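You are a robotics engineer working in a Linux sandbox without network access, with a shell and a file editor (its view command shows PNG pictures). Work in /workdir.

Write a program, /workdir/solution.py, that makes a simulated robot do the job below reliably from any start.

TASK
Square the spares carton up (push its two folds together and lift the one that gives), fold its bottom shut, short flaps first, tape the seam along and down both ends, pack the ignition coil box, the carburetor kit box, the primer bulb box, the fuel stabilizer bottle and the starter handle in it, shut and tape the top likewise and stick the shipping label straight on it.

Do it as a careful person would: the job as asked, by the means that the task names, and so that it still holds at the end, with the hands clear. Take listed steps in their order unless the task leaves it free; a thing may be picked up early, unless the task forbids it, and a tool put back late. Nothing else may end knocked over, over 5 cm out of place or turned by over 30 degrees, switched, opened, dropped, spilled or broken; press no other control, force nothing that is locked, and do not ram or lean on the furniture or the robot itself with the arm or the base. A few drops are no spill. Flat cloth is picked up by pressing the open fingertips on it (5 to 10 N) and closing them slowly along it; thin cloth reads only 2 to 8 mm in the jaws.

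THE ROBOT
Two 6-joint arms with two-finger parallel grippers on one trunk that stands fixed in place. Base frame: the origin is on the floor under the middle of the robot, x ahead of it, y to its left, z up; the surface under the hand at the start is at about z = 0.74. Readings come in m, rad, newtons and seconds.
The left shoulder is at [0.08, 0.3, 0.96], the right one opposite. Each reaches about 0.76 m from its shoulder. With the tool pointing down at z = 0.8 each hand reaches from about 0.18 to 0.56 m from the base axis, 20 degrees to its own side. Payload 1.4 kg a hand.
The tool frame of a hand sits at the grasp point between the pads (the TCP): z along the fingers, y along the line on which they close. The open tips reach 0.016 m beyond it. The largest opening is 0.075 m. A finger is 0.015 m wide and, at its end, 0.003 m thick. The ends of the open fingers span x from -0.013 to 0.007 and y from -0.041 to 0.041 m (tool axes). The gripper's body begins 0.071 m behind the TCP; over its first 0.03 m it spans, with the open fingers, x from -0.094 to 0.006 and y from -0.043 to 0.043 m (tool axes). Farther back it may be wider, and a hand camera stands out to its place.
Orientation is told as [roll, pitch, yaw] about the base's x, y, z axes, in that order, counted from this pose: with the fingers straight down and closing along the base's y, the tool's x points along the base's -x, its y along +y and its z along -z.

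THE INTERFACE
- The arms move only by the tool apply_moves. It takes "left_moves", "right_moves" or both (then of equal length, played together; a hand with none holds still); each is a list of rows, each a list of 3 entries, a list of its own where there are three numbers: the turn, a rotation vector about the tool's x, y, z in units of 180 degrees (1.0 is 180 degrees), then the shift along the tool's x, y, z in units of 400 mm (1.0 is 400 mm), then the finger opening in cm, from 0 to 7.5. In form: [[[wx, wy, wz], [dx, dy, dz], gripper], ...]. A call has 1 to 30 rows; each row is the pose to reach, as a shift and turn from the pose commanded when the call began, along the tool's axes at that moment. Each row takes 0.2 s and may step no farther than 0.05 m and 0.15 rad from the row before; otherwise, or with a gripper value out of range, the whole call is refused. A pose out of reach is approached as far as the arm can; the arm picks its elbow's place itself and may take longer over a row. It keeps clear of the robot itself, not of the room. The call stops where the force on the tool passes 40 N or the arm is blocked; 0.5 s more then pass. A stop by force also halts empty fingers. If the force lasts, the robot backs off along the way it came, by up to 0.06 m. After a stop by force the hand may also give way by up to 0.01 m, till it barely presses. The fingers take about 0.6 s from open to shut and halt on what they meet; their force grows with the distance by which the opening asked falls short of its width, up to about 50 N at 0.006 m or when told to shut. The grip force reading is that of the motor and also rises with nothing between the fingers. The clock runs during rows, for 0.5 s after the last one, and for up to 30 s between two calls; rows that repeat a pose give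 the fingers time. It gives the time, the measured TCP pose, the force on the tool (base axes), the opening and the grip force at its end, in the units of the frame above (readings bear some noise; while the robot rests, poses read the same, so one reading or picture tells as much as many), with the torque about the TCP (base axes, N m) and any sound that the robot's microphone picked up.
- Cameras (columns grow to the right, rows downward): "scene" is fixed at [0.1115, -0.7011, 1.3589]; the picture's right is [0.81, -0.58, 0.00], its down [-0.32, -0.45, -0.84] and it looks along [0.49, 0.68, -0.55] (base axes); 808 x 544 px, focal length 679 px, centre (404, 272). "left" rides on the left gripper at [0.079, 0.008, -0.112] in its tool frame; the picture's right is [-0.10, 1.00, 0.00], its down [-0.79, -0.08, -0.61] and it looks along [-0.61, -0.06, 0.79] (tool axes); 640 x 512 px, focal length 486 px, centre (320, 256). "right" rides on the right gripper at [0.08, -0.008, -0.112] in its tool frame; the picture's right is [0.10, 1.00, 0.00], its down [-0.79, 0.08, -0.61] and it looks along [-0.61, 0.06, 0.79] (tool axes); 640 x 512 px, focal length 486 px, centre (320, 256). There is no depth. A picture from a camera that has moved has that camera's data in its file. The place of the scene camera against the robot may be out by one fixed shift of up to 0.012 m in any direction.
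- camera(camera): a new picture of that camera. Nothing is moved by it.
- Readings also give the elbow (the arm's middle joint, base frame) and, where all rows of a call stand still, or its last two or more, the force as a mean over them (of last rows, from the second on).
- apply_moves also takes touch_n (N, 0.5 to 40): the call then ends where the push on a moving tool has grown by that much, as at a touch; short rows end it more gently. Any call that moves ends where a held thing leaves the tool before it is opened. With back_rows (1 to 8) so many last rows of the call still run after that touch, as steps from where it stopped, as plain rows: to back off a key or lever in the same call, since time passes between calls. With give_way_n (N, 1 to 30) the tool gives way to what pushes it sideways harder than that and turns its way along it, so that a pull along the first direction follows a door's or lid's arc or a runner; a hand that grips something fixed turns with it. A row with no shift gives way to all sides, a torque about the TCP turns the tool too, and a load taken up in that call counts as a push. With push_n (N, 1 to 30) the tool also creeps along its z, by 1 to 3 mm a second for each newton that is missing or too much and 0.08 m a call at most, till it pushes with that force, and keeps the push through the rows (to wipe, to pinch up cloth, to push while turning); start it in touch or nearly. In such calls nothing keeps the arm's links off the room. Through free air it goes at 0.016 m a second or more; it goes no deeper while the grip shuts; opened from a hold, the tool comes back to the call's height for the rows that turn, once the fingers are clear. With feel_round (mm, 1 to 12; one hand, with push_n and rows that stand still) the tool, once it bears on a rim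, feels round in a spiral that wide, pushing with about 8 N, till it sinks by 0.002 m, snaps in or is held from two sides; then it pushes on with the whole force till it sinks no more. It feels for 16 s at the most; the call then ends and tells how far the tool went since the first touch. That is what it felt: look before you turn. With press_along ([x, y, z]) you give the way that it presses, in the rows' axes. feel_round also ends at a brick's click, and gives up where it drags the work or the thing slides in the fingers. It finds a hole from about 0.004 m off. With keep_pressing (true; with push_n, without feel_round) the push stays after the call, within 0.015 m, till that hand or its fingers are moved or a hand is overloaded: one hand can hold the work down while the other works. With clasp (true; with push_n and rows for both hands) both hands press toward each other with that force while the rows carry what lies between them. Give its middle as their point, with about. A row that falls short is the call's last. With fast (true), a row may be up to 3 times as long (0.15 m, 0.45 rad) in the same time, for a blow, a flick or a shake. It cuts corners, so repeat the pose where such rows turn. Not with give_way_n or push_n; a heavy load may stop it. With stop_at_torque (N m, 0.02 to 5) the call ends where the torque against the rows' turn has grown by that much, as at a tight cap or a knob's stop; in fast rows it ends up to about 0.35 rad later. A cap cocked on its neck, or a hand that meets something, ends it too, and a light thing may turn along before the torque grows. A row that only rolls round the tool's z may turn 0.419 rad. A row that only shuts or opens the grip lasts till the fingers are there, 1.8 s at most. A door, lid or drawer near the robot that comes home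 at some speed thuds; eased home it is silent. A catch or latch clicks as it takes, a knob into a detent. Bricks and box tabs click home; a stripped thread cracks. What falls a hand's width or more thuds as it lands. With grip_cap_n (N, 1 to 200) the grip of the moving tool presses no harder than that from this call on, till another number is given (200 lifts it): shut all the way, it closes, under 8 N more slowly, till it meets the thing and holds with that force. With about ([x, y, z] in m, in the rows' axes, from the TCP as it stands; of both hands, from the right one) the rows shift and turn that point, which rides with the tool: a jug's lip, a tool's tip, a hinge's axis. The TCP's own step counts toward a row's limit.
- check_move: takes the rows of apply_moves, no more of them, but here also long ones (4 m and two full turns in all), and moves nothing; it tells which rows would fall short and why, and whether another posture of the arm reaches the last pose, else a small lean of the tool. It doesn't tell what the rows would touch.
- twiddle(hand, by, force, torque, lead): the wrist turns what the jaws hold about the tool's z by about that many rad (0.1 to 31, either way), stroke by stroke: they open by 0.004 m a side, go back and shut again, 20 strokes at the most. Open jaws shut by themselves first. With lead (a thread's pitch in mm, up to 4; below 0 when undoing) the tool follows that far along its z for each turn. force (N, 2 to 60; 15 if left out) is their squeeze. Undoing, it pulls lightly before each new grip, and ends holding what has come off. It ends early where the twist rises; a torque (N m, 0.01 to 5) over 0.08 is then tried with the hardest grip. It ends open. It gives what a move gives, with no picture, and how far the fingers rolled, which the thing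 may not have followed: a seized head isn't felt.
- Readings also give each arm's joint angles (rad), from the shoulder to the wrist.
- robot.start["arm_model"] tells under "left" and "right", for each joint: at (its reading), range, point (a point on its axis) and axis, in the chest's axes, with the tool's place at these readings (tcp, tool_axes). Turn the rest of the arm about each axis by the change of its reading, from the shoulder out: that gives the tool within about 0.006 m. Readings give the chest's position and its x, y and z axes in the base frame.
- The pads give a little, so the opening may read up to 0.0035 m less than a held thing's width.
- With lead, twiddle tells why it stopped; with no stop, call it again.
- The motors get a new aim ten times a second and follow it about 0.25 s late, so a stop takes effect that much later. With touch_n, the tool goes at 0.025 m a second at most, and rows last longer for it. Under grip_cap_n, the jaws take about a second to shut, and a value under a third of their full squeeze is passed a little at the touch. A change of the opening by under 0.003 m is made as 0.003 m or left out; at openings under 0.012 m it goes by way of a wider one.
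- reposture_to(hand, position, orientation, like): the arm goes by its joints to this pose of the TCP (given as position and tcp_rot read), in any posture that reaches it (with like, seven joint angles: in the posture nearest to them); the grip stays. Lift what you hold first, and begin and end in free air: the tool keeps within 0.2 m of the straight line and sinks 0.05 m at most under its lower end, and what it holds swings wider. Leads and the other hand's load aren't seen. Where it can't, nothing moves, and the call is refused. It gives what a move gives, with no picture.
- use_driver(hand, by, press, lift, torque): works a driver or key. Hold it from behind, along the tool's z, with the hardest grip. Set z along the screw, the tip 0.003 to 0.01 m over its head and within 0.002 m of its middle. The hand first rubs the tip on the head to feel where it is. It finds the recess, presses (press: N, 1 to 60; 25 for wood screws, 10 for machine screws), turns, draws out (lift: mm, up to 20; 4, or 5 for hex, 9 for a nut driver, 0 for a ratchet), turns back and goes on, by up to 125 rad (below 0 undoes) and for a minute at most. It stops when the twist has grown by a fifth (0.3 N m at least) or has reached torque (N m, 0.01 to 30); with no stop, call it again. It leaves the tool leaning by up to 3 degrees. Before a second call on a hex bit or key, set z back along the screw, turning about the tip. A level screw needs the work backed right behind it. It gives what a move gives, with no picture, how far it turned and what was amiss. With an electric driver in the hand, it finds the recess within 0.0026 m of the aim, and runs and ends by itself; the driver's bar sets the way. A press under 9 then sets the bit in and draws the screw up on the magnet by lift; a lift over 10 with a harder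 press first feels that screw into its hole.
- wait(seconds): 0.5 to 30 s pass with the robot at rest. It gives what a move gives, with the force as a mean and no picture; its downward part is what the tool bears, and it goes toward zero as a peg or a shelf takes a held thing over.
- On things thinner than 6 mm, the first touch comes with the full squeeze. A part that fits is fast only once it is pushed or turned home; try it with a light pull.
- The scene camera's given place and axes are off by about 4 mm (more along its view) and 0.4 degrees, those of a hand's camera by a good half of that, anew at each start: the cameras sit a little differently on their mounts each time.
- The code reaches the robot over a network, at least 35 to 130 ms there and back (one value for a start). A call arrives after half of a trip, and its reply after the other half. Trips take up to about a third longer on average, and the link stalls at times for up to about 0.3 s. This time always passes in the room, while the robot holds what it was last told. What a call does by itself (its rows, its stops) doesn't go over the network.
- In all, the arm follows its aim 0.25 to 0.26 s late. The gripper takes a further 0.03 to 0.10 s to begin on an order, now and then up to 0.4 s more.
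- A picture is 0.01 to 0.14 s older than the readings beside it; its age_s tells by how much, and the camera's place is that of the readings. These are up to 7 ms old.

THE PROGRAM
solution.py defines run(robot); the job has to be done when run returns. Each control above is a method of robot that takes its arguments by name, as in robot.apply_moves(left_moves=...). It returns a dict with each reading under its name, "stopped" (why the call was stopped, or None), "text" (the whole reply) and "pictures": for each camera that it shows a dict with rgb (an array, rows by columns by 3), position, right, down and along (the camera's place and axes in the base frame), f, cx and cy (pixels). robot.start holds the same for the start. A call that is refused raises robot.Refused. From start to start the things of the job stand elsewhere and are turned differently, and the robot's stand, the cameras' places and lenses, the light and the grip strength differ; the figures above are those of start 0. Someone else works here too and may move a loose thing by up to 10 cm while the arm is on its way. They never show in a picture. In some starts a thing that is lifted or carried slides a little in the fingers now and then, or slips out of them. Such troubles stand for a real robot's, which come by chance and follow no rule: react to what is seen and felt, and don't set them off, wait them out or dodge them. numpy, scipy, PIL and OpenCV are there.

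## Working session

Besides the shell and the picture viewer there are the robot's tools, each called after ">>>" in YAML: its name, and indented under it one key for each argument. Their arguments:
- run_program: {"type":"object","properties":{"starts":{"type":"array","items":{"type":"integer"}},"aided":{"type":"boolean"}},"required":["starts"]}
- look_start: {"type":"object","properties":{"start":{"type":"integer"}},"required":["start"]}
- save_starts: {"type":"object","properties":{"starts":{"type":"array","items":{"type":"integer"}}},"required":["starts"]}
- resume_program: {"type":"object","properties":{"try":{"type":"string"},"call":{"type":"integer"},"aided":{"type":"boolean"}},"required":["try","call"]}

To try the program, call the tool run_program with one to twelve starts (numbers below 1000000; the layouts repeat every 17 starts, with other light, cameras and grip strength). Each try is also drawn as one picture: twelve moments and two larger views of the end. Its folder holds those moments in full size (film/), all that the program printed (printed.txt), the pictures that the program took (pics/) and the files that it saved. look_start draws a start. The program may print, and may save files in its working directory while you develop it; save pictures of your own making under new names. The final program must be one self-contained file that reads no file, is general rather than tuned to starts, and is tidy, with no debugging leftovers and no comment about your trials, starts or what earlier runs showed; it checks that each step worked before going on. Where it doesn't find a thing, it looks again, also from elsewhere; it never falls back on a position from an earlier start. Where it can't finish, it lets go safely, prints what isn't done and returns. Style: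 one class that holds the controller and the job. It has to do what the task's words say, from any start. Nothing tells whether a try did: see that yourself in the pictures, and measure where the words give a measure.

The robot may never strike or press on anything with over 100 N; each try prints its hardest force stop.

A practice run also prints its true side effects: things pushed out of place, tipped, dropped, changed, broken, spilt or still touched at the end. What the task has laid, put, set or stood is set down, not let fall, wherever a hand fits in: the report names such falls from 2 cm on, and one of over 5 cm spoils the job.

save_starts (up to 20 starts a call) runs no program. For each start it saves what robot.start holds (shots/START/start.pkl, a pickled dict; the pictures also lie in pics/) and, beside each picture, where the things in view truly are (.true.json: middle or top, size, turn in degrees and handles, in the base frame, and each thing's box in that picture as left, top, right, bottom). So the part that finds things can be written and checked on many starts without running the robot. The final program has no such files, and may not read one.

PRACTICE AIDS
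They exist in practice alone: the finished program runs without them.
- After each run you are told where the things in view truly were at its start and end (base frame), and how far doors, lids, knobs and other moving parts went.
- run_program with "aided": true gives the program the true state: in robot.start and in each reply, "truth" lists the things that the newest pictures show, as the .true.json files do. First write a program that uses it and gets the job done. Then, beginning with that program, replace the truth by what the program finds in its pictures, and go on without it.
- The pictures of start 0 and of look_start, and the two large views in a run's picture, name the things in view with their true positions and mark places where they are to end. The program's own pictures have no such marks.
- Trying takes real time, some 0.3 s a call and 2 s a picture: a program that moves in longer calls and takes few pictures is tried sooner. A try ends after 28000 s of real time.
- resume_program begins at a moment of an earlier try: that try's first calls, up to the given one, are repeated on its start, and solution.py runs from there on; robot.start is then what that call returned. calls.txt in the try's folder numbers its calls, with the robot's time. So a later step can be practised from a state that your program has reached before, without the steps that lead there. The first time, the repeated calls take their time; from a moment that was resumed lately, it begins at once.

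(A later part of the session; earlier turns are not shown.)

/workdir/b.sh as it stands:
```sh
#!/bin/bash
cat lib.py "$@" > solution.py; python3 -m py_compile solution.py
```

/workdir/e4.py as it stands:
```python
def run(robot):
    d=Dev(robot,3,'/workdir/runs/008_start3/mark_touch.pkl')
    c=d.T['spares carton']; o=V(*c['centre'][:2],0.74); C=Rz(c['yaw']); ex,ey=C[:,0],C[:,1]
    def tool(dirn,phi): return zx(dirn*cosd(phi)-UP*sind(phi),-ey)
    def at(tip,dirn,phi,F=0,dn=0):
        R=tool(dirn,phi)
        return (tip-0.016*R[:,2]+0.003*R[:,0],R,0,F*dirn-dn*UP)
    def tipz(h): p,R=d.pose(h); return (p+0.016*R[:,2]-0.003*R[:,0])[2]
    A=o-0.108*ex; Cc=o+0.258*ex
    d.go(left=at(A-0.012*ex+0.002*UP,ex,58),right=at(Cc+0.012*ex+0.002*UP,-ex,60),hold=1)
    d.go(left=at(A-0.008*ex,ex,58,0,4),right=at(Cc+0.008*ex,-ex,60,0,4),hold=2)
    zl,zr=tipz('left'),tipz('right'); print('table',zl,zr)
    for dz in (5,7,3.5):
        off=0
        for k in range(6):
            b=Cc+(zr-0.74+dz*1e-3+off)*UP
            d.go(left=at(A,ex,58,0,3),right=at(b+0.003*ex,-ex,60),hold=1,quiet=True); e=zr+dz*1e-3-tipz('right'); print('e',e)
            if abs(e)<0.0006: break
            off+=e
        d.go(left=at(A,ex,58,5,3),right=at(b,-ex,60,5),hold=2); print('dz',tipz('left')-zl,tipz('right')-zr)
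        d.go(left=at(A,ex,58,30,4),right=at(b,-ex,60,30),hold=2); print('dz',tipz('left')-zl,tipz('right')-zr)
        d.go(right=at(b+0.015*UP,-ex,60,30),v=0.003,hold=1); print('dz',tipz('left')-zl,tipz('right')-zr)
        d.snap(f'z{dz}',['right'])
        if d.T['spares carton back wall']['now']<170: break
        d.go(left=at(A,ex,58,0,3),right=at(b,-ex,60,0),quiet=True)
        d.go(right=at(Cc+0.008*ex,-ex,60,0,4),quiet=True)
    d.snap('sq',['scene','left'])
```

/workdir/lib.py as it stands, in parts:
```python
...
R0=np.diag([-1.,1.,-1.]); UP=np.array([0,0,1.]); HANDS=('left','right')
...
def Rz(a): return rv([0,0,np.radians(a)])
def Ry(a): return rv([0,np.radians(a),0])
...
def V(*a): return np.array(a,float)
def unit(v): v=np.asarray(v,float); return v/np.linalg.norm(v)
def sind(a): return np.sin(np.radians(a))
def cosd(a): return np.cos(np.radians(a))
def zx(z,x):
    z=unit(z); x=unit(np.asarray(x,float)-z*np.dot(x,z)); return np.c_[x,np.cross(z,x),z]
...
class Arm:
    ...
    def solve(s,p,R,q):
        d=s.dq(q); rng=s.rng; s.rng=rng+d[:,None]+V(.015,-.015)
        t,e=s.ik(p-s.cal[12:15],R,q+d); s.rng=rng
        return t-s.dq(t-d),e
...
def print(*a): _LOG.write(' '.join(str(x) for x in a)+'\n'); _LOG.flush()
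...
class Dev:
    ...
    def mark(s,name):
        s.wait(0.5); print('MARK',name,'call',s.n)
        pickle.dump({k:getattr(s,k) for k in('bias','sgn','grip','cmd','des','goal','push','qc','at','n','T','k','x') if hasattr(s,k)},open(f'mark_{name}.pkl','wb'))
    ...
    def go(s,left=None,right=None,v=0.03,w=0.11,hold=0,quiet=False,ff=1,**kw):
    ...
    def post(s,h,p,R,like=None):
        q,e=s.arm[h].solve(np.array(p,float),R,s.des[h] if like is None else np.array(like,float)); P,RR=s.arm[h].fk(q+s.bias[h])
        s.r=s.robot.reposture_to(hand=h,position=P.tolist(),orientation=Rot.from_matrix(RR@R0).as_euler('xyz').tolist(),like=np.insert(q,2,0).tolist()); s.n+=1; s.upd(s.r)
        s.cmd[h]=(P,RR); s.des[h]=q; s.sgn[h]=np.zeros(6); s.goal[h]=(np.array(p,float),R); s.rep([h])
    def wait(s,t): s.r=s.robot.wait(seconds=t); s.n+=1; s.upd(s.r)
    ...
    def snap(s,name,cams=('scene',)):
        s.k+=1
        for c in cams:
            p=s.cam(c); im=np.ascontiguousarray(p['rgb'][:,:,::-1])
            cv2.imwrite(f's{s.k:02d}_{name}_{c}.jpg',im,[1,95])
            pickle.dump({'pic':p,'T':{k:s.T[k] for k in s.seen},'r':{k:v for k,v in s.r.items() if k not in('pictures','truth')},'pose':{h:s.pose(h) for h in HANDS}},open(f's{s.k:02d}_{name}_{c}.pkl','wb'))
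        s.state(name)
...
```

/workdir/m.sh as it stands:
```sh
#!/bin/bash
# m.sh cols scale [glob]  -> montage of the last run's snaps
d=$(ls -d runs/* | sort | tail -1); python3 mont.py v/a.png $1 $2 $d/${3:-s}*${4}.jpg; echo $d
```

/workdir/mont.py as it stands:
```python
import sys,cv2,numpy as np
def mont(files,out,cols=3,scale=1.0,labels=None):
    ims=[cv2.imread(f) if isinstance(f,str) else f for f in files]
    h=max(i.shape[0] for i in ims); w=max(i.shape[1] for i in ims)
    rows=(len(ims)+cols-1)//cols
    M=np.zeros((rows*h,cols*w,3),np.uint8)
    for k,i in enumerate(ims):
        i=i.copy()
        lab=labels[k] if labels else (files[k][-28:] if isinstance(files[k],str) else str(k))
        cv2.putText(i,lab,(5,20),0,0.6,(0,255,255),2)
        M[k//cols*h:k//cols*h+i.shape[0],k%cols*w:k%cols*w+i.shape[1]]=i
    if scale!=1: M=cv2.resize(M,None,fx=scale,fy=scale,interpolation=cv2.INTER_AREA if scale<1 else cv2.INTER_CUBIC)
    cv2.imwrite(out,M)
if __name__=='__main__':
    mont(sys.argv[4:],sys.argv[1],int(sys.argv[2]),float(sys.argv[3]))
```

>>> resume_program:
  try: "008_start3"
  call: 8
  aided: true

```text
start 3: the program ran to its end; ended at 21 s after 11 calls; force stops 0; side effects: spares carton is still touched; spares carton back is still touched; picture: runs/011_start3/film.png
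truly, at the start (base frame, m): spares carton middle [0.357, 0.124, 0.742], turned -76.0 degrees; ignition coil box middle [0.568, 0.298, 0.758], turned -24.0 degrees; spares carton inside top [0.316, 0.114, 0.818], turned -76.0 degrees; carburetor kit box middle [0.275, 0.443, 0.752], turned 23.0 degrees; primer bulb box middle [0.443, 0.494, 0.756], turned -74.0 degrees; fuel stabilizer bottle middle [0.397, 0.355, 0.753], turned -61.0 degrees; starter handle middle [0.289, 0.322, 0.75], turned -93.0 degrees; shipping label middle [0.549, -0.338, 0.815], turned -63.0 degrees; spares carton back bottom flap middle [0.308, -0.042, 0.751], turned to 0.0 degrees (shut 90.0, open 0.0); spares carton right bottom flap middle [0.319, -0.071, 0.744], turned to -0.0 degrees (shut 90.0, open 0.0); spares carton front bottom flap middle [0.273, 0.103, 0.742], turned to 0.0 degrees (shut 90.0, open 0.0); spares carton back wall middle [0.392, -0.022, 0.751], turned to 178.0 degrees (shut 90.0, open 0.0); spares carton left bottom flap middle [0.27, 0.134, 0.748], turned to 0.0 degrees (shut 90.0, open 0.0); spares carton right wall middle [0.399, -0.052, 0.744], turned to 2.0 degrees (shut 90.0, open 0.0); spares carton left wall middle [0.35, 0.153, 0.748], turned to 2.0 degrees (shut 90.0, open 0.0); spares carton back top flap middle [0.476, -0.002, 0.751], turned to 0.0 degrees (shut 90.0, open 0.0)
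truly, at the end (base frame, m): spares carton middle [0.355, 0.131, 0.742], turned -77.0 degrees; ignition coil box middle [0.568, 0.298, 0.758], turned -24.0 degrees; spares carton inside top [0.314, 0.121, 0.818], turned -77.0 degrees; carburetor kit box middle [0.275, 0.443, 0.752], turned 23.0 degrees; primer bulb box middle [0.443, 0.494, 0.756], turned -74.0 degrees; fuel stabilizer bottle middle [0.397, 0.355, 0.753], turned -61.0 degrees; starter handle middle [0.289, 0.322, 0.75], turned -93.0 degrees; shipping label middle [0.549, -0.338, 0.815], turned -63.0 degrees; spares carton left wall middle [0.348, 0.162, 0.76], turned to 10.9 degrees (shut 90.0, open 0.0); spares carton right wall middle [0.396, -0.043, 0.756], turned to 10.9 degrees (shut 90.0, open 0.0); spares carton left bottom flap middle [0.267, 0.143, 0.76], turned to 0.0 degrees (shut 90.0, open 0.0); spares carton back wall middle [0.389, -0.012, 0.774], turned to 169.1 degrees (shut 90.0, open 0.0); spares carton right bottom flap middle [0.316, -0.062, 0.756], turned to -0.0 degrees (shut 90.0, open 0.0); spares carton left top flap middle [0.428, 0.181, 0.76], turned to 0.0 degrees (shut 90.0, open 0.0); spares carton right top flap middle [0.476, -0.024, 0.756], turned to -0.0 degrees (shut 90.0, open 0.0); spares carton back bottom flap middle [0.305, -0.032, 0.774], turned to 0.0 degrees (shut 90.0, open 0.0)
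truly, parts that move: spares carton back bottom flap turns from 90 (shut) to 0 (open) degrees: 0 at the start, 0 to 0 on the way, 0 at the end; spares carton right bottom flap turns from 90 (shut) to 0 (open) degrees: -0 at the start, -0 to -0 on the way, -0 at the end; spares carton front bottom flap turns from 90 (shut) to 0 (open) degrees: 0 at the start, 0 to 0 on the way, 0 at the end; spares carton back wall turns from 90 (shut) to 0 (open) degrees: 178 at the start, 169.1 to 178 on the way, 169.1 at the end; spares carton left bottom flap turns from 90 (shut) to 0 (open) degrees: 0 at the start, 0 to 0 on the way, 0 at the end; spares carton right wall turns from 90 (shut) to 0 (open) degrees: 2 at the start, 2 to 10.9 on the way, 10.9 at the end; spares carton left wall turns from 90 (shut) to 0 (open) degrees: 2 at the start, 2 to 10.9 on the way, 10.9 at the end; spares carton back top flap turns from 90 (shut) to 0 (open) degrees: 0 at the start, 0 to 0 on the way, 0 at the end
```

```bash
cd /workdir; cat $(./m.sh 3 0.6)/log.txt
```

```text
 #9 t=9.2 l p [0.322 0.249 0.756] e [-0.9  1.   0.5] deg [-0.1 -0.1 -0.2] F [-0.1, -0.9, 0.3] w 0.0 q [-0.16  0.53  2.31  0.26  1.01  0.11]
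 #9 t=9.2 r p [ 0.423 -0.148  0.759] e [ 1.7 -1.7  2.8] deg [ 0.  -0.5 -0.2] F [-1.9, -0.1, 0.3] w 0.0 q [ 0.19  0.86  1.6   0.66  1.04 -0.06]
 #10 t=10.6 l p [0.322 0.248 0.753] e [-1.5  4.1 -0.3] deg [0.5 0.3 0.5] F [-1.2, 5.6, 10.0] w 0.0 q [-0.15  0.54  2.32  0.25  1.03  0.13]
 #10 t=10.6 r p [ 0.421 -0.145  0.752] e [ 0.2 -2.7 -2.3] deg [-0.6 -0.1 -0.1] F [2.2, -0.6, 5.1] w 0.0 q [ 0.21  0.87  1.6   0.65  1.05 -0.05]
table 0.7395734048276342 0.7376301010793809
e 0.003526576513589119
e 0.0015456426960109848
e 0.0005664608552815587
 #14 t=15.2 l p [0.325 0.241 0.754] e [-1.3  5.1  0. ] deg [1.  0.4 0.8] F [-1.1, 10.0, 6.8] w 0.0 q [-0.12  0.53  2.32  0.23  1.04  0.17]
 #14 t=15.2 r p [ 0.411 -0.123  0.761] e [-7.7 12.  -0.3] deg [2.1 1.7 0.2] F [1.8, -3.1, -0.7] w 0.0 q [ 0.25  0.86  1.6   0.66  1.   -0.01]
dz 0.0002787282333870378 0.010117008267161332
 #15 t=18.8 l p [0.325 0.235 0.755] e [-0.7 -0.9  1.9] deg [-0.2  0.1  0.2] F [-6.0, 29.8, 5.4] w 0.0 q [-0.11  0.53  2.32  0.23  1.02  0.17]
 #15 t=18.8 r p [ 0.409 -0.115  0.764] e [-9.5 19.4  2.9] deg [3.4 2.  0.3] F [6.3, -26.2, -0.7] w 0.0 q [ 0.26  0.86  1.61  0.65  0.97 -0.  ]
dz 0.0023326582370351012 0.013494558379357535
 #16 t=20.6 r p [ 0.409 -0.114  0.786] e [-9.1 20.4  9.6] deg [3.9 2.7 0.2] F [5.1, -25.5, 2.3] w 0.0 q [ 0.26  0.82  1.58  0.72  0.96 -0.  ]
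dz 0.0022435677350221006 0.03527185986757564
== z5 #17 carton [0.355, 0.131, 0.742] -77.0 0  kbf=0 kw=169 lbf=0 ltf=0 lw=10 rbf=0 rtf=0 rw=10
== sq #19 carton [0.355, 0.131, 0.742] -77.0 0  kbf=0 kw=169 lbf=0 ltf=0 lw=10 rbf=0 rtf=0 rw=10
```

```bash
cd /workdir
python3 - <<'E'
s=open('/workdir/e4.py').read()
s=s.replace("    d.snap('sq',['scene','left'])\n","""    d.mark('open')
    c=d.T['spares carton']; o=V(*c['centre'][:2],0.74); A=o-0.108*ex; B=o+0.105*ex+0.0035*UP
    def arc(th,F):
        b=B+0.15*(ex*cosd(th)+UP*sind(th)); u=unit(A-b); t=at(b+0.003*ex-0.002*UP,-ex,60)
        return dict(left=(*at(A,ex,58)[:3],F*ex*abs(u@ex)-3*UP),right=(*t[:3],F*u))
    d.go(**arc(12,12)); d.snap('a12',['right'])
    for th in range(15,91,5):
        d.go(**arc(th,8),v=0.005,quiet=th%15>0)
        if th%15==0: d.snap(f'a{th}',['right'])
    d.snap('sq',['scene','left']); d.mark('sq')
    p=d.goal['right'][0]
    d.go(right=(p+0.04*ex+0.03*UP,None,None,0*UP),left=(d.goal['left'][0]-0.02*ex+0.01*UP,None,None,0*UP))
    d.snap('rel'); d.wait(3); d.snap('rel3'); d.wait(20); d.snap('rel20')
""")
open('/workdir/e4.py','w').write(s)
E
./b.sh e4.py
```

```text
(no output)
```

>>> resume_program:
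  try: "008_start3"
  call: 8
  aided: true

```text
start 3: the program ran to its end; ended at 71 s after 43 calls; force stops 0; side effects: none; picture: runs/012_start3/film.png
truly, at the start (base frame, m): spares carton middle [0.357, 0.124, 0.742], turned -76.0 degrees; ignition coil box middle [0.568, 0.298, 0.758], turned -24.0 degrees; spares carton inside top [0.316, 0.114, 0.818], turned -76.0 degrees; carburetor kit box middle [0.275, 0.443, 0.752], turned 23.0 degrees; primer bulb box middle [0.443, 0.494, 0.756], turned -74.0 degrees; fuel stabilizer bottle middle [0.397, 0.355, 0.753], turned -61.0 degrees; starter handle middle [0.289, 0.322, 0.75], turned -93.0 degrees; shipping label middle [0.549, -0.338, 0.815], turned -63.0 degrees; spares carton back bottom flap middle [0.308, -0.042, 0.751], turned to 0.0 degrees (shut 90.0, open 0.0); spares carton right bottom flap middle [0.319, -0.071, 0.744], turned to -0.0 degrees (shut 90.0, open 0.0); spares carton front bottom flap middle [0.273, 0.103, 0.742], turned to 0.0 degrees (shut 90.0, open 0.0); spares carton back wall middle [0.392, -0.022, 0.751], turned to 178.0 degrees (shut 90.0, open 0.0); spares carton left bottom flap middle [0.27, 0.134, 0.748], turned to 0.0 degrees (shut 90.0, open 0.0); spares carton right wall middle [0.399, -0.052, 0.744], turned to 2.0 degrees (shut 90.0, open 0.0); spares carton left wall middle [0.35, 0.153, 0.748], turned to 2.0 degrees (shut 90.0, open 0.0); spares carton back top flap middle [0.476, -0.002, 0.751], turned to 0.0 degrees (shut 90.0, open 0.0)
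truly, at the end (base frame, m): spares carton middle [0.351, 0.14, 0.742], turned -77.0 degrees; ignition coil box middle [0.568, 0.298, 0.758], turned -24.0 degrees; carburetor kit box middle [0.275, 0.443, 0.752], turned 23.0 degrees; primer bulb box middle [0.443, 0.494, 0.756], turned -74.0 degrees; fuel stabilizer bottle middle [0.397, 0.355, 0.753], turned -61.0 degrees; starter handle middle [0.289, 0.322, 0.75], turned -93.0 degrees; shipping label middle [0.549, -0.338, 0.815], turned -63.0 degrees; spares carton left wall middle [0.34, 0.188, 0.795], turned to 41.5 degrees (shut 90.0, open 0.0); spares carton back wall middle [0.377, 0.031, 0.845], turned to 138.5 degrees (shut 90.0, open 0.0); spares carton left bottom flap middle [0.259, 0.169, 0.795], turned to 0.0 degrees (shut 90.0, open 0.0); spares carton left top flap middle [0.42, 0.207, 0.795], turned to 0.3 degrees (shut 90.0, open 0.0); spares carton back bottom flap middle [0.293, 0.01, 0.845], turned to 0.0 degrees (shut 90.0, open 0.0); spares carton back top flap middle [0.461, 0.051, 0.845], turned to 0.0 degrees (shut 90.0, open 0.0); spares carton right wall middle [0.389, -0.018, 0.792], turned to 41.5 degrees (shut 90.0, open 0.0); spares carton front bottom flap middle [0.267, 0.119, 0.742], turned to 0.1 degrees (shut 90.0, open 0.0); spares carton right bottom flap middle [0.309, -0.037, 0.792], turned to -0.0 degrees (shut 90.0, open 0.0)
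truly, parts that move: spares carton back bottom flap turns from 90 (shut) to 0 (open) degrees: 0 at the start, 0 to 0 on the way, 0 at the end; spares carton right bottom flap turns from 90 (shut) to 0 (open) degrees: -0 at the start, -0 to -0 on the way, -0 at the end; spares carton front bottom flap turns from 90 (shut) to 0 (open) degrees: 0 at the start, 0 to 0.1 on the way, 0.1 at the end; spares carton back wall turns from 90 (shut) to 0 (open) degrees: 178 at the start, 82.2 to 178 on the way, 138.5 at the end; spares carton left bottom flap turns from 90 (shut) to 0 (open) degrees: 0 at the start, 0 to 0 on the way, 0 at the end; spares carton right wall turns from 90 (shut) to 0 (open) degrees: 2 at the start, 2 to 97.8 on the way, 41.5 at the end; spares carton left wall turns from 90 (shut) to 0 (open) degrees: 2 at the start, 2 to 97.8 on the way, 41.5 at the end; spares carton back top flap turns from 90 (shut) to 0 (open) degrees: 0 at the start, 0 to 0 on the way, 0 at the end
```

```bash
cd /workdir; cat $(./m.sh 4 0.5)/log.txt | tail -n +17
```

```text
== z5 #17 carton [0.355, 0.131, 0.742] -77.0 0  kbf=0 kw=168 lbf=0 ltf=0 lw=11 rbf=0 rtf=0 rw=11
MARK open call 18
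 #19 t=24.3 l p [0.325 0.239 0.754] e [ 0.6 -4.4  0.5] deg [-0.4 -0.5 -0.4] F [-1.9, 8.2, 0.7] w 0.0 q [-0.13  0.54  2.32  0.23  1.01  0.14]
 #19 t=24.3 r p [ 0.41  -0.118  0.789] e [-5.8  6.9  2.1] deg [1.8 1.9 0.1] F [4.0, -11.2, 1.6] w 0.0 q [0.26 0.8  1.59 0.73 1.   0.01]
== a12 #20 carton [0.355, 0.131, 0.742] -76.0 0  kbf=0 kw=167 lbf=0 ltf=0 lw=12 rbf=0 rtf=0 rw=12
 #21 t=25.6 l p [0.324 0.241 0.754] e [ 0.6 -2.4  0.4] deg [-0.4 -0.5 -0.2] F [-1.5, 5.0, 0.9] w 0.0 q [-0.13  0.54  2.32  0.23  1.01  0.14]
 #21 t=25.6 r p [ 0.411 -0.118  0.791] e [-4.4  5.1 -2.9] deg [ 0.9  1.4 -0.1] F [2.2, -6.4, -0.4] w 0.0 q [0.26 0.79 1.59 0.73 1.02 0.02]
== a15 #22 carton [0.355, 0.132, 0.743] -76.0 0  kbf=0 kw=167 lbf=0 ltf=0 lw=12 rbf=0 rtf=0 rw=12
 #25 t=29.2 l p [0.324 0.241 0.754] e [ 0.2 -2.7  0.1] deg [-0.5 -0.4 -0.2] F [-1.4, 5.4, 2.4] w 0.0 q [-0.13  0.54  2.32  0.23  1.01  0.14]
 #25 t=29.2 r p [ 0.411 -0.112  0.825] e [-0.5 -3.4 -5.8] deg [-0.5  0.4 -0.2] F [2.9, -8.0, 0.5] w 0.0 q [0.29 0.71 1.56 0.81 1.05 0.04]
== a30 #26 carton [0.356, 0.133, 0.752] -76.0 6  kbf=0 kw=167 lbf=0 ltf=0 lw=12 rbf=0 rtf=0 rw=12
 #29 t=32.8 l p [0.324 0.241 0.754] e [ 0.2 -2.4  0.1] deg [-0.5 -0.5 -0.3] F [-1.5, 4.9, 1.6] w 0.0 q [-0.13  0.54  2.32  0.23  1.01  0.14]
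 #29 t=32.8 r p [ 0.403 -0.082  0.858] e [-3.2  2.9 -3.7] deg [-0.1  0.6  0.3] F [1.0, -5.1, 3.1] w 0.0 q [0.36 0.66 1.51 0.88 1.04 0.12]
== a45 #30 carton [0.355, 0.132, 0.742] -76.0 0  kbf=0 kw=136 lbf=0 ltf=0 lw=43 rbf=0 rtf=0 rw=43
 #33 t=36.4 l p [0.325 0.241 0.754] e [ 0.8 -2.1  0.2] deg [-0.6 -0.8 -0.3] F [-0.7, 5.1, 2.1] w 0.0 q [-0.14  0.54  2.32  0.23  1.    0.13]
 #33 t=36.4 r p [ 0.394 -0.048  0.886] e [-4.4  6.9  0.9] deg [0.9 1.1 0.2] F [2.1, -3.0, 3.5] w 0.0 q [0.44 0.63 1.44 0.92 1.03 0.21]
== a60 #34 carton [0.355, 0.131, 0.742] -76.0 0  kbf=0 kw=117 fbf=0 lbf=0 ltf=0 lw=62 rbf=0 rtf=0 rw=62
 #37 t=40.1 l p [0.325 0.241 0.754] e [ 0.7 -1.9 -0. ] deg [-0.7 -0.8 -0.2] F [-0.4, 3.7, 2.8] w 0.0 q [-0.14  0.54  2.32  0.22  1.    0.13]
 #37 t=40.1 r p [ 0.383 -0.006  0.902] e [-7.  14.2  1.8] deg [2.1 0.7 1.1] F [0.7, -2.8, 1.6] w 0.0 q [0.53 0.63 1.38 0.92 1.02 0.3 ]
== a75 #38 carton [0.355, 0.131, 0.743] -76.0 1  kbf=0 kw=98 fbf=0 lbf=0 ltf=0 lw=81 rbf=0 rtf=0 rw=81
 #41 t=43.6 l p [0.325 0.241 0.754] e [ 0.6 -2.4  0.2] deg [-0.7 -0.7 -0.4] F [-1.0, 2.9, -0.9] w 0.0 q [-0.14  0.54  2.32  0.23  1.    0.13]
 #41 t=43.6 r p [0.372 0.035 0.906] e [-7.7 17.4  0.2] deg [2.6 0.6 1.4] F [1.7, -1.2, 1.8] w 0.0 q [0.62 0.67 1.31 0.89 1.03 0.4 ]
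== a90 #42 carton [0.354, 0.13, 0.743] -77.0 1  kbf=0 kw=82 fbf=0 lbf=0 ltf=0 lw=97 rbf=0 rtf=0 rw=97
== sq #44 carton [0.354, 0.13, 0.743] -77.0 1  kbf=0 ktf=0 kw=82 fbf=0 lbf=0 lw=97 rbf=0 rtf=0 rw=97
MARK sq call 45
 #46 t=46.3 l p [0.32  0.263 0.763] e [ 1.4 -0.1 -0.1] deg [-0.6 -0.1 -0.1] F [0.7, 0.2, -1.7] w 0.0 q [-0.21  0.52  2.29  0.34  1.    0.05]
 #46 t=46.3 r p [ 0.389 -0.021  0.934] e [-0.7  0.5 -1.6] deg [ 0.5  0.9 -0.1] F [-0.1, 1.3, -0.3] w 0.0 q [0.5  0.61 1.28 1.07 1.04 0.29]
== rel #47 carton [0.351, 0.14, 0.742] -77.0 0  kbf=0 ktf=0 kw=138 fbf=0 lbf=0 lw=41 rbf=0 rtf=0 rw=41
== rel3 #49 carton [0.351, 0.14, 0.742] -77.0 0  kbf=0 ktf=0 kw=138 fbf=0 lbf=0 lw=41 rbf=0 rtf=0 rw=41
== rel20 #51 carton [0.351, 0.14, 0.742] -77.0 0  kbf=0 ktf=0 kw=138 fbf=0 lbf=0 lw=41 rbf=0 rtf=0 rw=41
```

View /workdir/v/a.png

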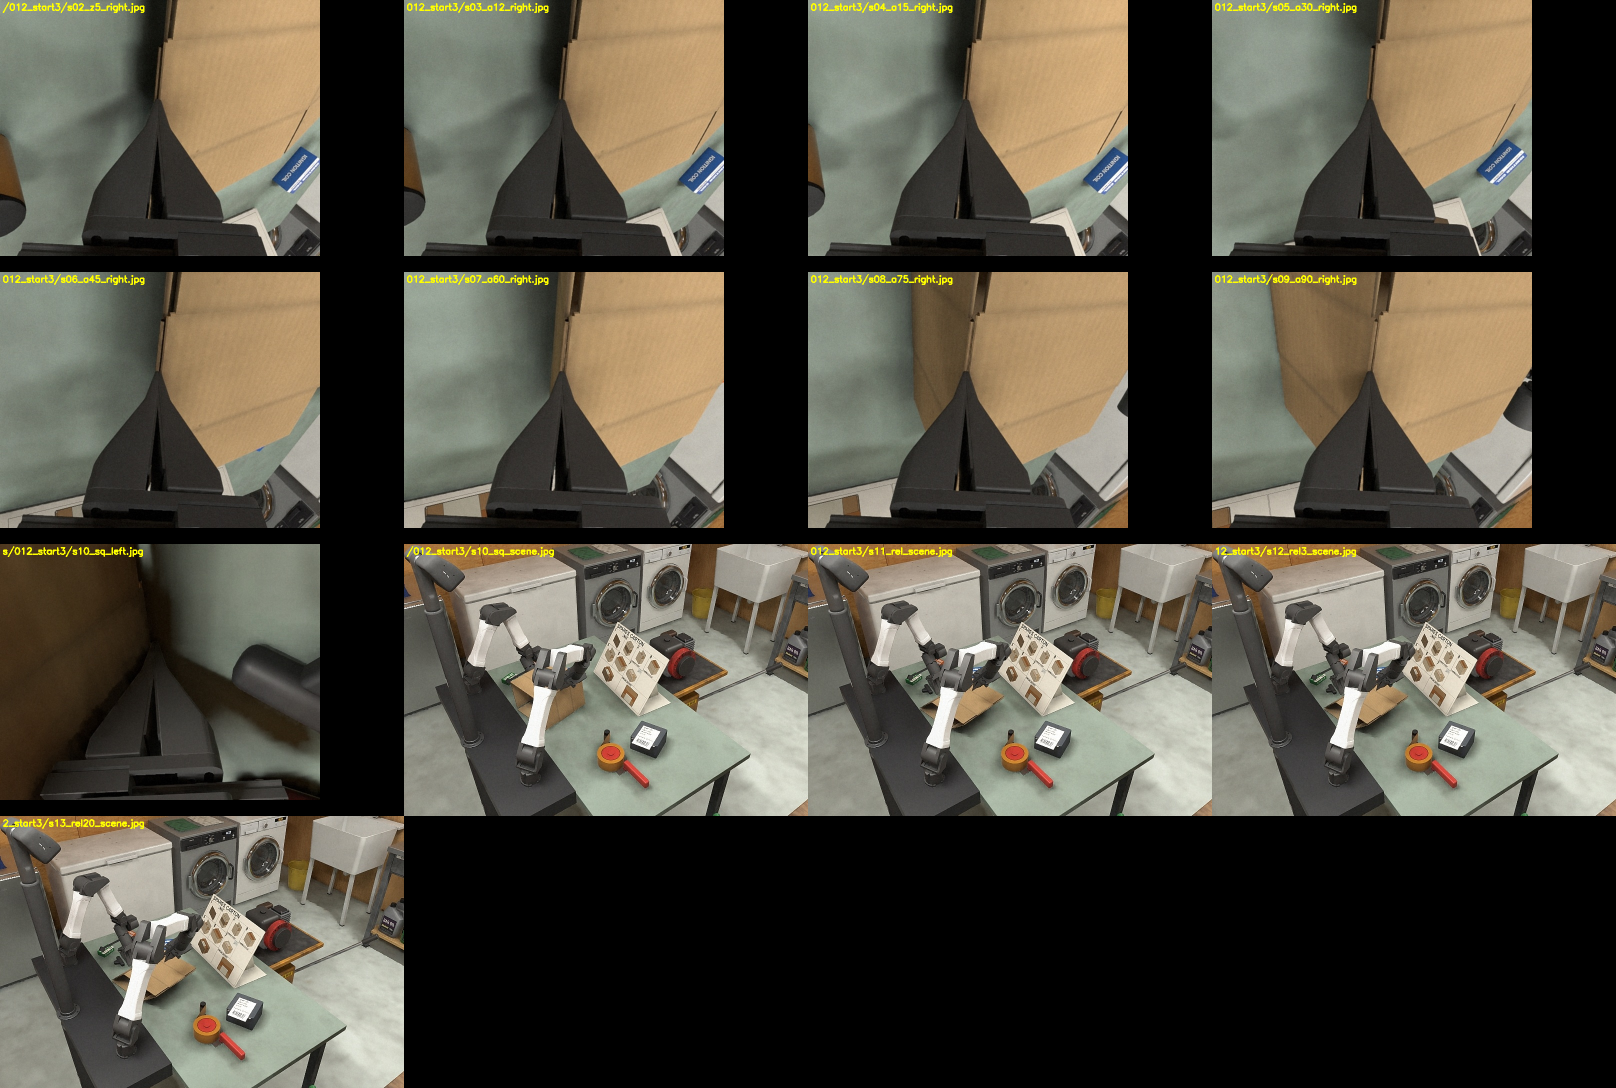

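```bash
cd /workdir
cat > e5.py <<'E'
def run(robot):
    d=Dev(robot,3,'/workdir/runs/012_start3/mark_sq.pkl')
    c=d.T['spares carton']; o=V(*c['centre'][:2],0.74); C=Rz(c['yaw']); ex,ey=C[:,0],C[:,1]
    def tool(dirn,phi): return zx(dirn*cosd(phi)-UP*sind(phi),-ey)
    def at(tip,dirn,phi,F=0*UP):
        R=tool(dirn,phi)
        return (tip-0.016*R[:,2]+0.003*R[:,0],R,0,F)
    B=o+0.105*ex+0.0035*UP
    def arc(th,F,up=0):
        b=B+0.15*(ex*cosd(th)+UP*sind(th)); return at(b+0.003*ex+up*UP,-ex,60,-F*UP)
    d.go(right=arc(97,6),hold=1); d.snap('a97',['right'])
    d.go(left=(d.goal['left'][0]-0.02*ex+0.02*UP,None,None,0*UP)); d.go(left=(d.goal['left'][0]-0.1*ex+0.15*UP,)); d.snap('b97',['right'])
    for top in (120,140):
        d.go(right=[arc(t,5) for t in range(100,top+1,5)],v=0.008); d.snap(f'a{top}',['right'])
        for t in range(top-10,top-55,-10):
            d.go(right=[arc(t+5,2),arc(t,2)],v=0.005); d.snap(f'r{t}',['right'])
        d.go(right=arc(t,0,0.02),v=0.005); d.snap('rel')
        th=d.T['spares carton back wall']['now']; th=180-th; print('rest',th)
        c=d.T['spares carton']; o=V(*c['centre'][:2],0.74); B=o+0.105*ex+0.0035*UP
        b=lambda t,F,up=0: (arc(t,F,up)[0]-0.012*ex,*arc(t,F,up)[1:])
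        if top==120:
            d.go(right=[arc(th-8,0,0.02),arc(th-8,0,-0.003),arc(th,2,-0.003)]+[arc(t,5,-0.003) for t in np.arange(th,100,5)],v=0.008); d.snap('again',['right'])
    d.mark('set')
    g=V(0.403,-0.347,0.77)
    g=V(*d.T['red tape gun']['centre']) if 'red tape gun' in d.T else g
    print(d.T.get('red tape gun'))
    d.go(right=(V(.35,-.25,1.0),R0,7.5,0*UP)); d.snap('gun',['right']); print(d.T.get('red tape gun'))
E
./b.sh e5.py
```

```text
(no output)
```

>>> resume_program:
  try: "012_start3"
  call: 45
  aided: true

```text
start 3: the program ran to its end; ended at 88 s after 38 calls; force stops 0; side effects: none; picture: runs/013_start3/film.png
truly, at the start (base frame, m): spares carton middle [0.357, 0.124, 0.742], turned -76.0 degrees; ignition coil box middle [0.568, 0.298, 0.758], turned -24.0 degrees; spares carton inside top [0.316, 0.114, 0.818], turned -76.0 degrees; carburetor kit box middle [0.275, 0.443, 0.752], turned 23.0 degrees; primer bulb box middle [0.443, 0.494, 0.756], turned -74.0 degrees; fuel stabilizer bottle middle [0.397, 0.355, 0.753], turned -61.0 degrees; starter handle middle [0.289, 0.322, 0.75], turned -93.0 degrees; shipping label middle [0.549, -0.338, 0.815], turned -63.0 degrees; spares carton back bottom flap middle [0.308, -0.042, 0.751], turned to 0.0 degrees (shut 90.0, open 0.0); spares carton right bottom flap middle [0.319, -0.071, 0.744], turned to -0.0 degrees (shut 90.0, open 0.0); spares carton front bottom flap middle [0.273, 0.103, 0.742], turned to 0.0 degrees (shut 90.0, open 0.0); spares carton back wall middle [0.392, -0.022, 0.751], turned to 178.0 degrees (shut 90.0, open 0.0); spares carton left bottom flap middle [0.27, 0.134, 0.748], turned to 0.0 degrees (shut 90.0,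 open 0.0); spares carton right wall middle [0.399, -0.052, 0.744], turned to 2.0 degrees (shut 90.0, open 0.0); spares carton left wall middle [0.35, 0.153, 0.748], turned to 2.0 degrees (shut 90.0, open 0.0); spares carton back top flap middle [0.476, -0.002, 0.751], turned to 0.0 degrees (shut 90.0, open 0.0)
truly, at the end (base frame, m): spares carton middle [0.339, 0.234, 0.742], turned -82.0 degrees; ignition coil box middle [0.568, 0.298, 0.758], turned -24.0 degrees; spares carton inside top [0.297, 0.229, 0.818], turned -82.0 degrees; carburetor kit box middle [0.275, 0.443, 0.752], turned 23.0 degrees; fuel stabilizer bottle middle [0.393, 0.39, 0.753], turned -42.0 degrees; starter handle middle [0.28, 0.375, 0.75], turned -82.0 degrees; shipping label middle [0.549, -0.338, 0.815], turned -63.0 degrees; spares carton left wall middle [0.329, 0.305, 0.811], turned to 61.8 degrees (shut 90.0, open 0.0); spares carton left bottom flap middle [0.247, 0.293, 0.811], turned to 0.0 degrees (shut 90.0, open 0.0); spares carton left top flap middle [0.411, 0.316, 0.81], turned to 1.4 degrees (shut 90.0, open 0.0); spares carton back wall middle [0.349, 0.164, 0.878], turned to 118.2 degrees (shut 90.0, open 0.0); spares carton back bottom flap middle [0.263, 0.152, 0.878], turned to 0.0 degrees (shut 90.0, open 0.0); spares carton back top flap middle [0.434, 0.176, 0.878], turned to 0.0 degrees (shut 90.0, open 0.0); spares carton front bottom flap middle [0.253, 0.222, 0.742], turned to 0.1 degrees (shut 90.0, open 0.0); red tape gun middle [0.403, -0.347, 0.769], turned 92.0 degrees; spares carton right wall middle [0.358, 0.094, 0.809], turned to 61.8 degrees (shut 90.0, open 0.0)
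truly, parts that move: spares carton back bottom flap turns from 90 (shut) to 0 (open) degrees: 0 at the start, 0 to 0 on the way, 0 at the end; spares carton right bottom flap turns from 90 (shut) to 0 (open) degrees: -0 at the start, -0 to -0 on the way, -0 at the end; spares carton front bottom flap turns from 90 (shut) to 0 (open) degrees: 0 at the start, 0 to 0.1 on the way, 0.1 at the end; spares carton back wall turns from 90 (shut) to 0 (open) degrees: 178 at the start, 59 to 178 on the way, 118.2 at the end; spares carton left bottom flap turns from 90 (shut) to 0 (open) degrees: 0 at the start, 0 to 0 on the way, 0 at the end; spares carton right wall turns from 90 (shut) to 0 (open) degrees: 2 at the start, 2 to 121 on the way, 61.8 at the end; spares carton left wall turns from 90 (shut) to 0 (open) degrees: 2 at the start, 2 to 121 on the way, 61.8 at the end; spares carton back top flap turns from 90 (shut) to 0 (open) degrees: 0 at the start, 0 to 0 on the way, 0 at the end
```

```bash
cd /workdir; cat $(./m.sh 5 0.4)/log.txt | cut -c1-130
```

```text
 #46 t=46.5 r p [0.372 0.035 0.904] e [-0.9  1.2 -2.3] deg [0.2 0.6 0.3] F [-1.0, -0.3, 5.4] w 0.0 q [0.63 0.67 1.31 0.9  1.08 0.4
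== a97 #47 carton [0.354, 0.13, 0.743] -77.0 1  kbf=0 kw=81 fbf=0 lbf=0 ltf=1 lw=98 rbf=0 rtf=0 rw=98
 #48 t=48.0 l p [0.318 0.262 0.772] e [-1.  -0.4 -1.5] deg [-0.6  0.1 -0.3] F [-0.3, -0.5, -1.5] w 0.0 q [-0.21  0.48  2.29  0.37 
 #49 t=50.0 l p [0.299 0.361 0.922] e [ 1.8  0.3 -1.7] deg [-0.2  0.1 -0.1] F [0.7, -0.6, -0.2] w 0.0 q [-0.55  0.24  1.9   1.21  
== b97 #50 carton [0.354, 0.13, 0.742] -77.0 0  kbf=0 ktf=0 kw=82 lbf=0 ltf=1 lw=97 rbf=0 rtf=0 rw=97
 #51 t=52.4 r p [0.357 0.09  0.886] e [-3.8  0.5 -1.7] deg [-0.3  0.3  0.3] F [-1.7, -0.2, 2.7] w 0.0 q [0.75 0.76 1.22 0.84 1.11 
== a120 #52 carton [0.354, 0.13, 0.742] -77.0 0  kbf=0 ktf=0 kw=59 fbf=0 ltf=1 lw=121 rbf=0 rtf=0 rw=121
 #53 t=54.3 r p [0.365 0.069 0.897] e [-0.5  2.7 -1.3] deg [ 0.7  0.5 -0. ] F [1.2, 1.1, 3.3] w 0.0 q [0.7  0.72 1.25 0.86 1.09 0.
== r110 #54 carton [0.354, 0.13, 0.742] -77.0 0  kbf=0 ktf=0 kw=68 lbf=0 ltf=1 lw=111 rbf=0 rtf=0 rw=111
 #55 t=56.1 r p [0.371 0.042 0.904] e [-0.4  0.5 -1.2] deg [ 0.2  0.6 -0.2] F [0.5, 0.3, 2.2] w 0.0 q [0.65 0.68 1.3  0.9  1.08 0.
== r100 #56 carton [0.354, 0.13, 0.742] -77.0 0  kbf=0 ktf=0 kw=79 lbf=0 ltf=1 lw=100 rbf=0 rtf=0 rw=100
 #57 t=57.9 r p [0.377 0.015 0.906] e [ 0.1 -1.8 -1.7] deg [-0.2  0.6 -0.3] F [0.6, 0.2, 1.9] w 0.0 q [0.59 0.64 1.34 0.92 1.08 0.
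== r90 #58 carton [0.354, 0.13, 0.742] -77.0 0  kbf=0 ktf=0 kw=90 lbf=0 ltf=1 lw=89 rbf=0 rtf=0 rw=89
 #59 t=59.8 r p [ 0.383 -0.013  0.902] e [-0.1 -4.  -3.1] deg [-0.6  0.6 -0.2] F [0.8, 0.2, 2.8] w 0.0 q [0.53 0.62 1.39 0.93 1.07
== r80 #60 carton [0.354, 0.13, 0.742] -77.0 0  kbf=0 ktf=0 kw=101 lbf=0 ltf=1 lw=78 rbf=0 rtf=0 rw=78
 #61 t=61.6 r p [ 0.389 -0.039  0.893] e [ 0.7 -4.9 -5.2] deg [-0.9  0.4 -0.5] F [1.1, -1.0, 1.8] w 0.0 q [0.47 0.6  1.44 0.92 1.0
== r70 #62 carton [0.354, 0.131, 0.742] -77.0 0  kbf=0 ktf=0 kw=112 lbf=0 ltf=1 lw=67 rbf=0 rtf=0 rw=67
 #63 t=63.0 r p [ 0.391 -0.036  0.913] e [ 2.1 -2.5 -5. ] deg [-0.5  0.2 -0. ] F [-1.5, -0.6, -0.7] w 0.0 q [0.47 0.6  1.38 0.99 1
== rel #64 carton [0.354, 0.131, 0.742] -77.0 0  kbf=0 ktf=0 kw=118 lbf=0 ltf=1 lw=61 rbf=0 rtf=0 rw=61
rest 61.8
 #65 t=69.5 r p [0.369 0.023 0.886] e [ -3.9 -11.6 -17.2] deg [-4.3  0.5 -0.1] F [-2.0, -2.8, -0.3] w 0.0 q [0.63 0.68 1.34 0.91 1
== again #66 carton [0.345, 0.183, 0.742] -78.0 0  kbf=0 ktf=0 kw=108 lbf=0 ltf=1 lw=71 rbf=0 rtf=0 rw=71
 #67 t=73.8 r p [0.347 0.114 0.834] e [ -3.9 -14.9 -19.3] deg [-4.7  0.5 -0. ] F [-0.6, -0.3, 1.0] w 0.0 q [0.82 0.9  1.15 0.79 1.
== a140 #68 carton [0.337, 0.232, 0.742] -83.0 0  kbf=0 kw=91 lbf=0 ltf=1 lw=88 rbf=0 rtf=0 rw=88
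 #69 t=75.6 r p [0.355 0.102 0.853] e [ -0.3  -8.9 -18.8] deg [-2.8  0.8 -0.4] F [1.4, 1.0, -0.3] w 0.0 q [0.78 0.85 1.18 0.81 1.1
== r130 #70 carton [0.338, 0.234, 0.742] -82.0 0  kbf=0 ktf=0 kw=97 lbf=0 lw=82 rbf=0 rtf=0 rw=82
 #71 t=77.4 r p [0.36  0.084 0.87 ] e [ -0.5  -6.3 -17. ] deg [-2.4  0.7 -0.2] F [1.5, 0.5, 0.1] w 0.0 q [0.74 0.79 1.22 0.84 1.14
== r120 #72 carton [0.339, 0.234, 0.742] -82.0 0  kbf=0 ktf=0 kw=104 lbf=0 lw=75 rbf=0 rtf=0 rw=75
 #73 t=79.3 r p [0.366 0.06  0.883] e [  0.2  -7.5 -15.1] deg [-2.3  0.9 -0.2] F [0.5, 0.0, -0.1] w 0.0 q [0.69 0.74 1.26 0.88 1.1
== r110 #74 carton [0.339, 0.234, 0.742] -82.0 0  kbf=0 ktf=0 kw=113 lbf=0 lw=66 rbf=0 rtf=0 rw=66
 #75 t=81.1 r p [0.372 0.037 0.891] e [  0.8  -5.6 -14. ] deg [-1.9  0.8 -0.1] F [1.2, 1.0, -0.2] w 0.0 q [0.64 0.7  1.3  0.9  1.1
== r100 #76 carton [0.339, 0.234, 0.742] -82.0 0  kbf=0 ktf=0 kw=118 lbf=0 lw=61 rbf=0 rtf=0 rw=61
 #77 t=83.0 r p [0.379 0.011 0.894] e [  1.7  -6.2 -13.1] deg [-1.8  0.9 -0.2] F [1.0, 0.9, 0.2] w 0.0 q [0.59 0.66 1.34 0.92 1.09
== r90 #78 carton [0.339, 0.234, 0.742] -82.0 0  ktf=0 kw=118 lbf=0 ltf=1 lw=61 rbf=0 rtf=0 rw=61
 #79 t=84.4 r p [0.379 0.015 0.922] e [ 2.2 -2.5 -5.1] deg [-0.2  0.1  0.2] F [-0.6, 0.0, 0.1] w 0.0 q [0.59 0.63 1.28 0.98 1.08 0
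== rel #80 carton [0.339, 0.234, 0.742] -82.0 0  kbf=0 ktf=0 kw=118 lbf=0 ltf=1 lw=61 rbf=0 rtf=0 rw=61
rest 61.8
MARK set call 81
{'name': 'red tape gun', 'centre': [0.403, -0.347, 0.769], 'size': [0.307, 0.125, 0.058], 'yaw': 92.0, 'tilt': 0, 'foot_top_z': [0
 #82 t=88.1 r p [ 0.35  -0.251  0.995] e [-0.  -0.8 -4.6] deg [0.1 0.6 0. ] F [1.7, 0.1, 0.1] w 0.0751 q [0.15 0.22 1.5  1.39 1.56
== gun #83 carton [0.339, 0.234, 0.742] -82.0 0  kbf=0 ktf=0 kw=118 fbf=0 lbf=0 ltf=1 lw=61 rw=61
{'name': 'red tape gun', 'centre': [0.403, -0.347, 0.769], 'size': [0.307, 0.125, 0.058], 'yaw': 92.0, 'tilt': 0, 'foot_top_z': [0
```

View /workdir/v/a.png

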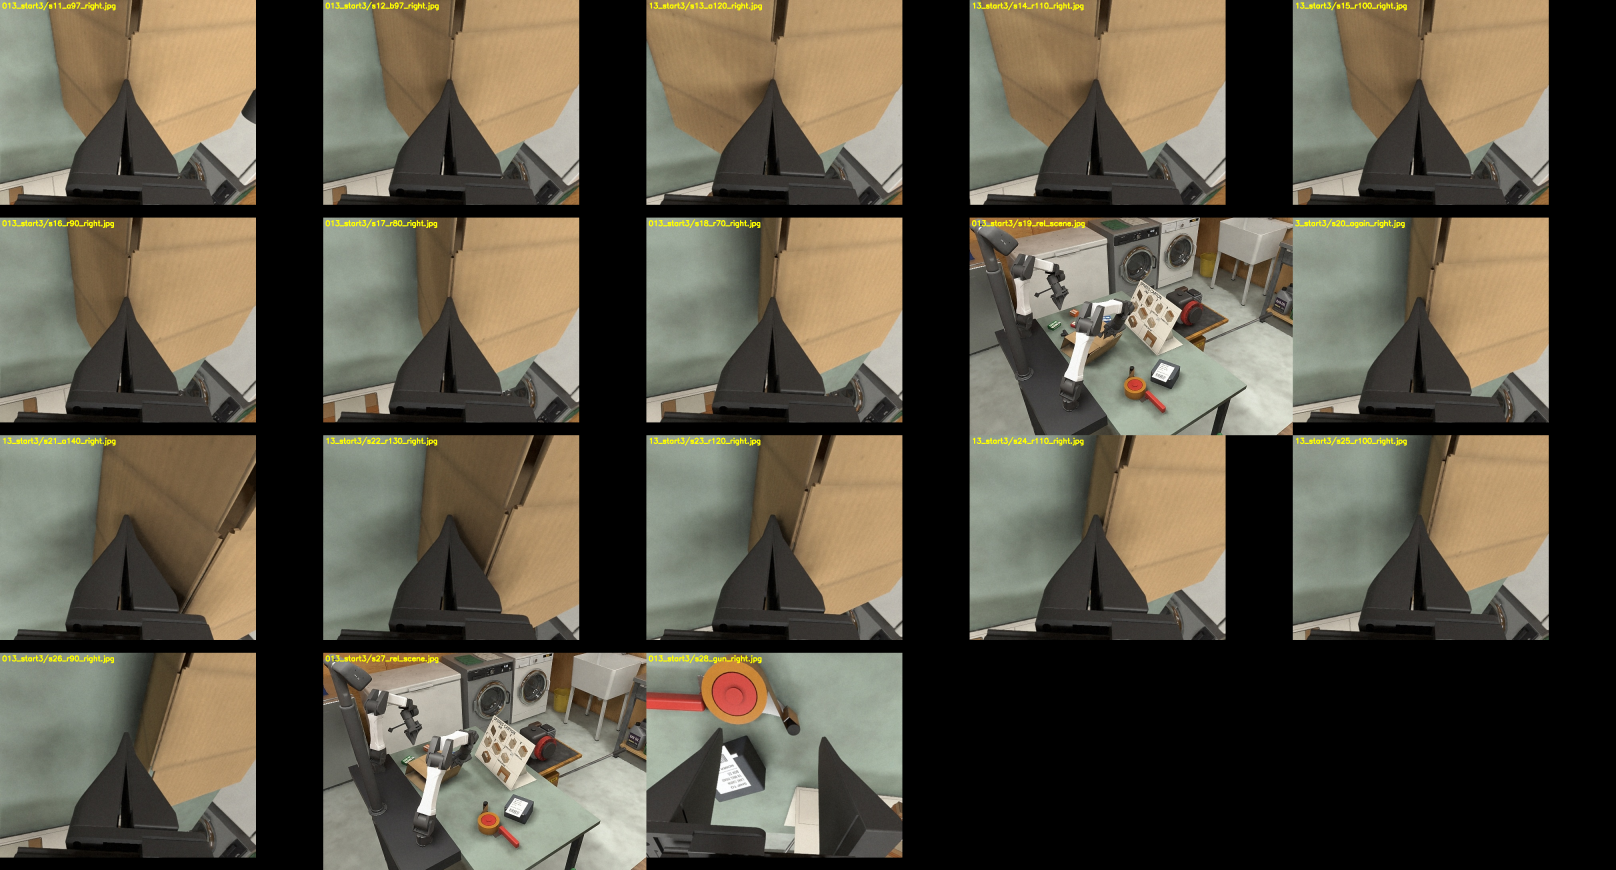

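```bash
cd /workdir
cat >> lib.py <<'E'
CAMP={'left':V(.079,.008,-.112),'right':V(.08,-.008,-.112)}
CAMA={'left':V(-.61,-.06,.79),'right':V(-.61,.06,.79)}
def view(d,h,tgt,az,el,dist,roll=0,up=10):
    """tool pose whose camera sits at az/el/dist from tgt; target appears 'up' deg above picture centre"""
    c=tgt+dist*V(cosd(az)*cosd(el),sind(az)*cosd(el),sind(el)); look=unit(tgt-c)
    a=Ry(up)@unit(CAMA[h]); T=zx(a,V(1,0,0))
    Wm=zx(look,V(-cosd(az)*sind(el),-sind(az)*sind(el),cosd(el)))@Rz(roll)
    R=Wm@T.T
    return c-R@CAMP[h],R
def bestq(d,h,p,R,n=12):
    a=d.arm[h]; rng=np.random.default_rng(0); out=[]
    for k in range(n):
        q0=d.q(h) if k==0 else rng.uniform([-1.2,-.3,.6,-1.2,.3,-2],[1.5,1.3,2.6,1.4,2.8,2])
        q,e=a.solve(p,R,q0)
        if e<1e-3: out.append((np.abs(q-d.q(h)).sum(),q))
    return min(out,key=lambda t:t[0])[1] if out else None
E
cat > e6.py <<'E'
def run(robot):
    d=Dev(robot,3)
    t=V(0.405,-0.25,0.77)
    d.go(left=(V(.3,.42,.98),R0),right=(V(.3,-.3,.98),R0),v=.045)
    for az,el,dist,tt,rolls in [(180,85,.3,V(.403,-.34,.77),(180,0)),(180,85,.19,t,(180,0)),(180,55,.2,t,(180,0)),(90,35,.2,t,(180,0,90,-90)),(135,35,.2,t,(180,0,90,-90)),(45,40,.2,t,(180,0,90,-90)),(0,50,.2,t,(180,0,90,-90)),(180,50,.25,V(.41,-.4,.77),(180,0,90,-90)),(-90,50,.25,V(.41,-.4,.77),(180,0,90,-90))]:
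        for roll in rolls:
            p,R=view(d,'right',tt,az,el,dist,roll); q=bestq(d,'right',p,R)
            low=min((p+R@V(x,y,z))[2] for x,y,z in[(0,.04,.016),(0,-.04,.016),(-.094,.045,-.071),(-.094,-.045,-.071),(.1,0,-.12)])
            if q is None or low<0.805: print('skip',az,el,roll,q is None,low); continue
            try:
                d.post('right',p+0.08*UP,R,q); d.go(right=(p,R),hold=1)
            except robot.Refused as e: print('ref',az,el,roll,e); continue
            d.snap(f'g{az}_{el}',['right']); d.go(right=(p+0.08*UP,R)); break
E
./b.sh e6.py
```

```text
(no output)
```

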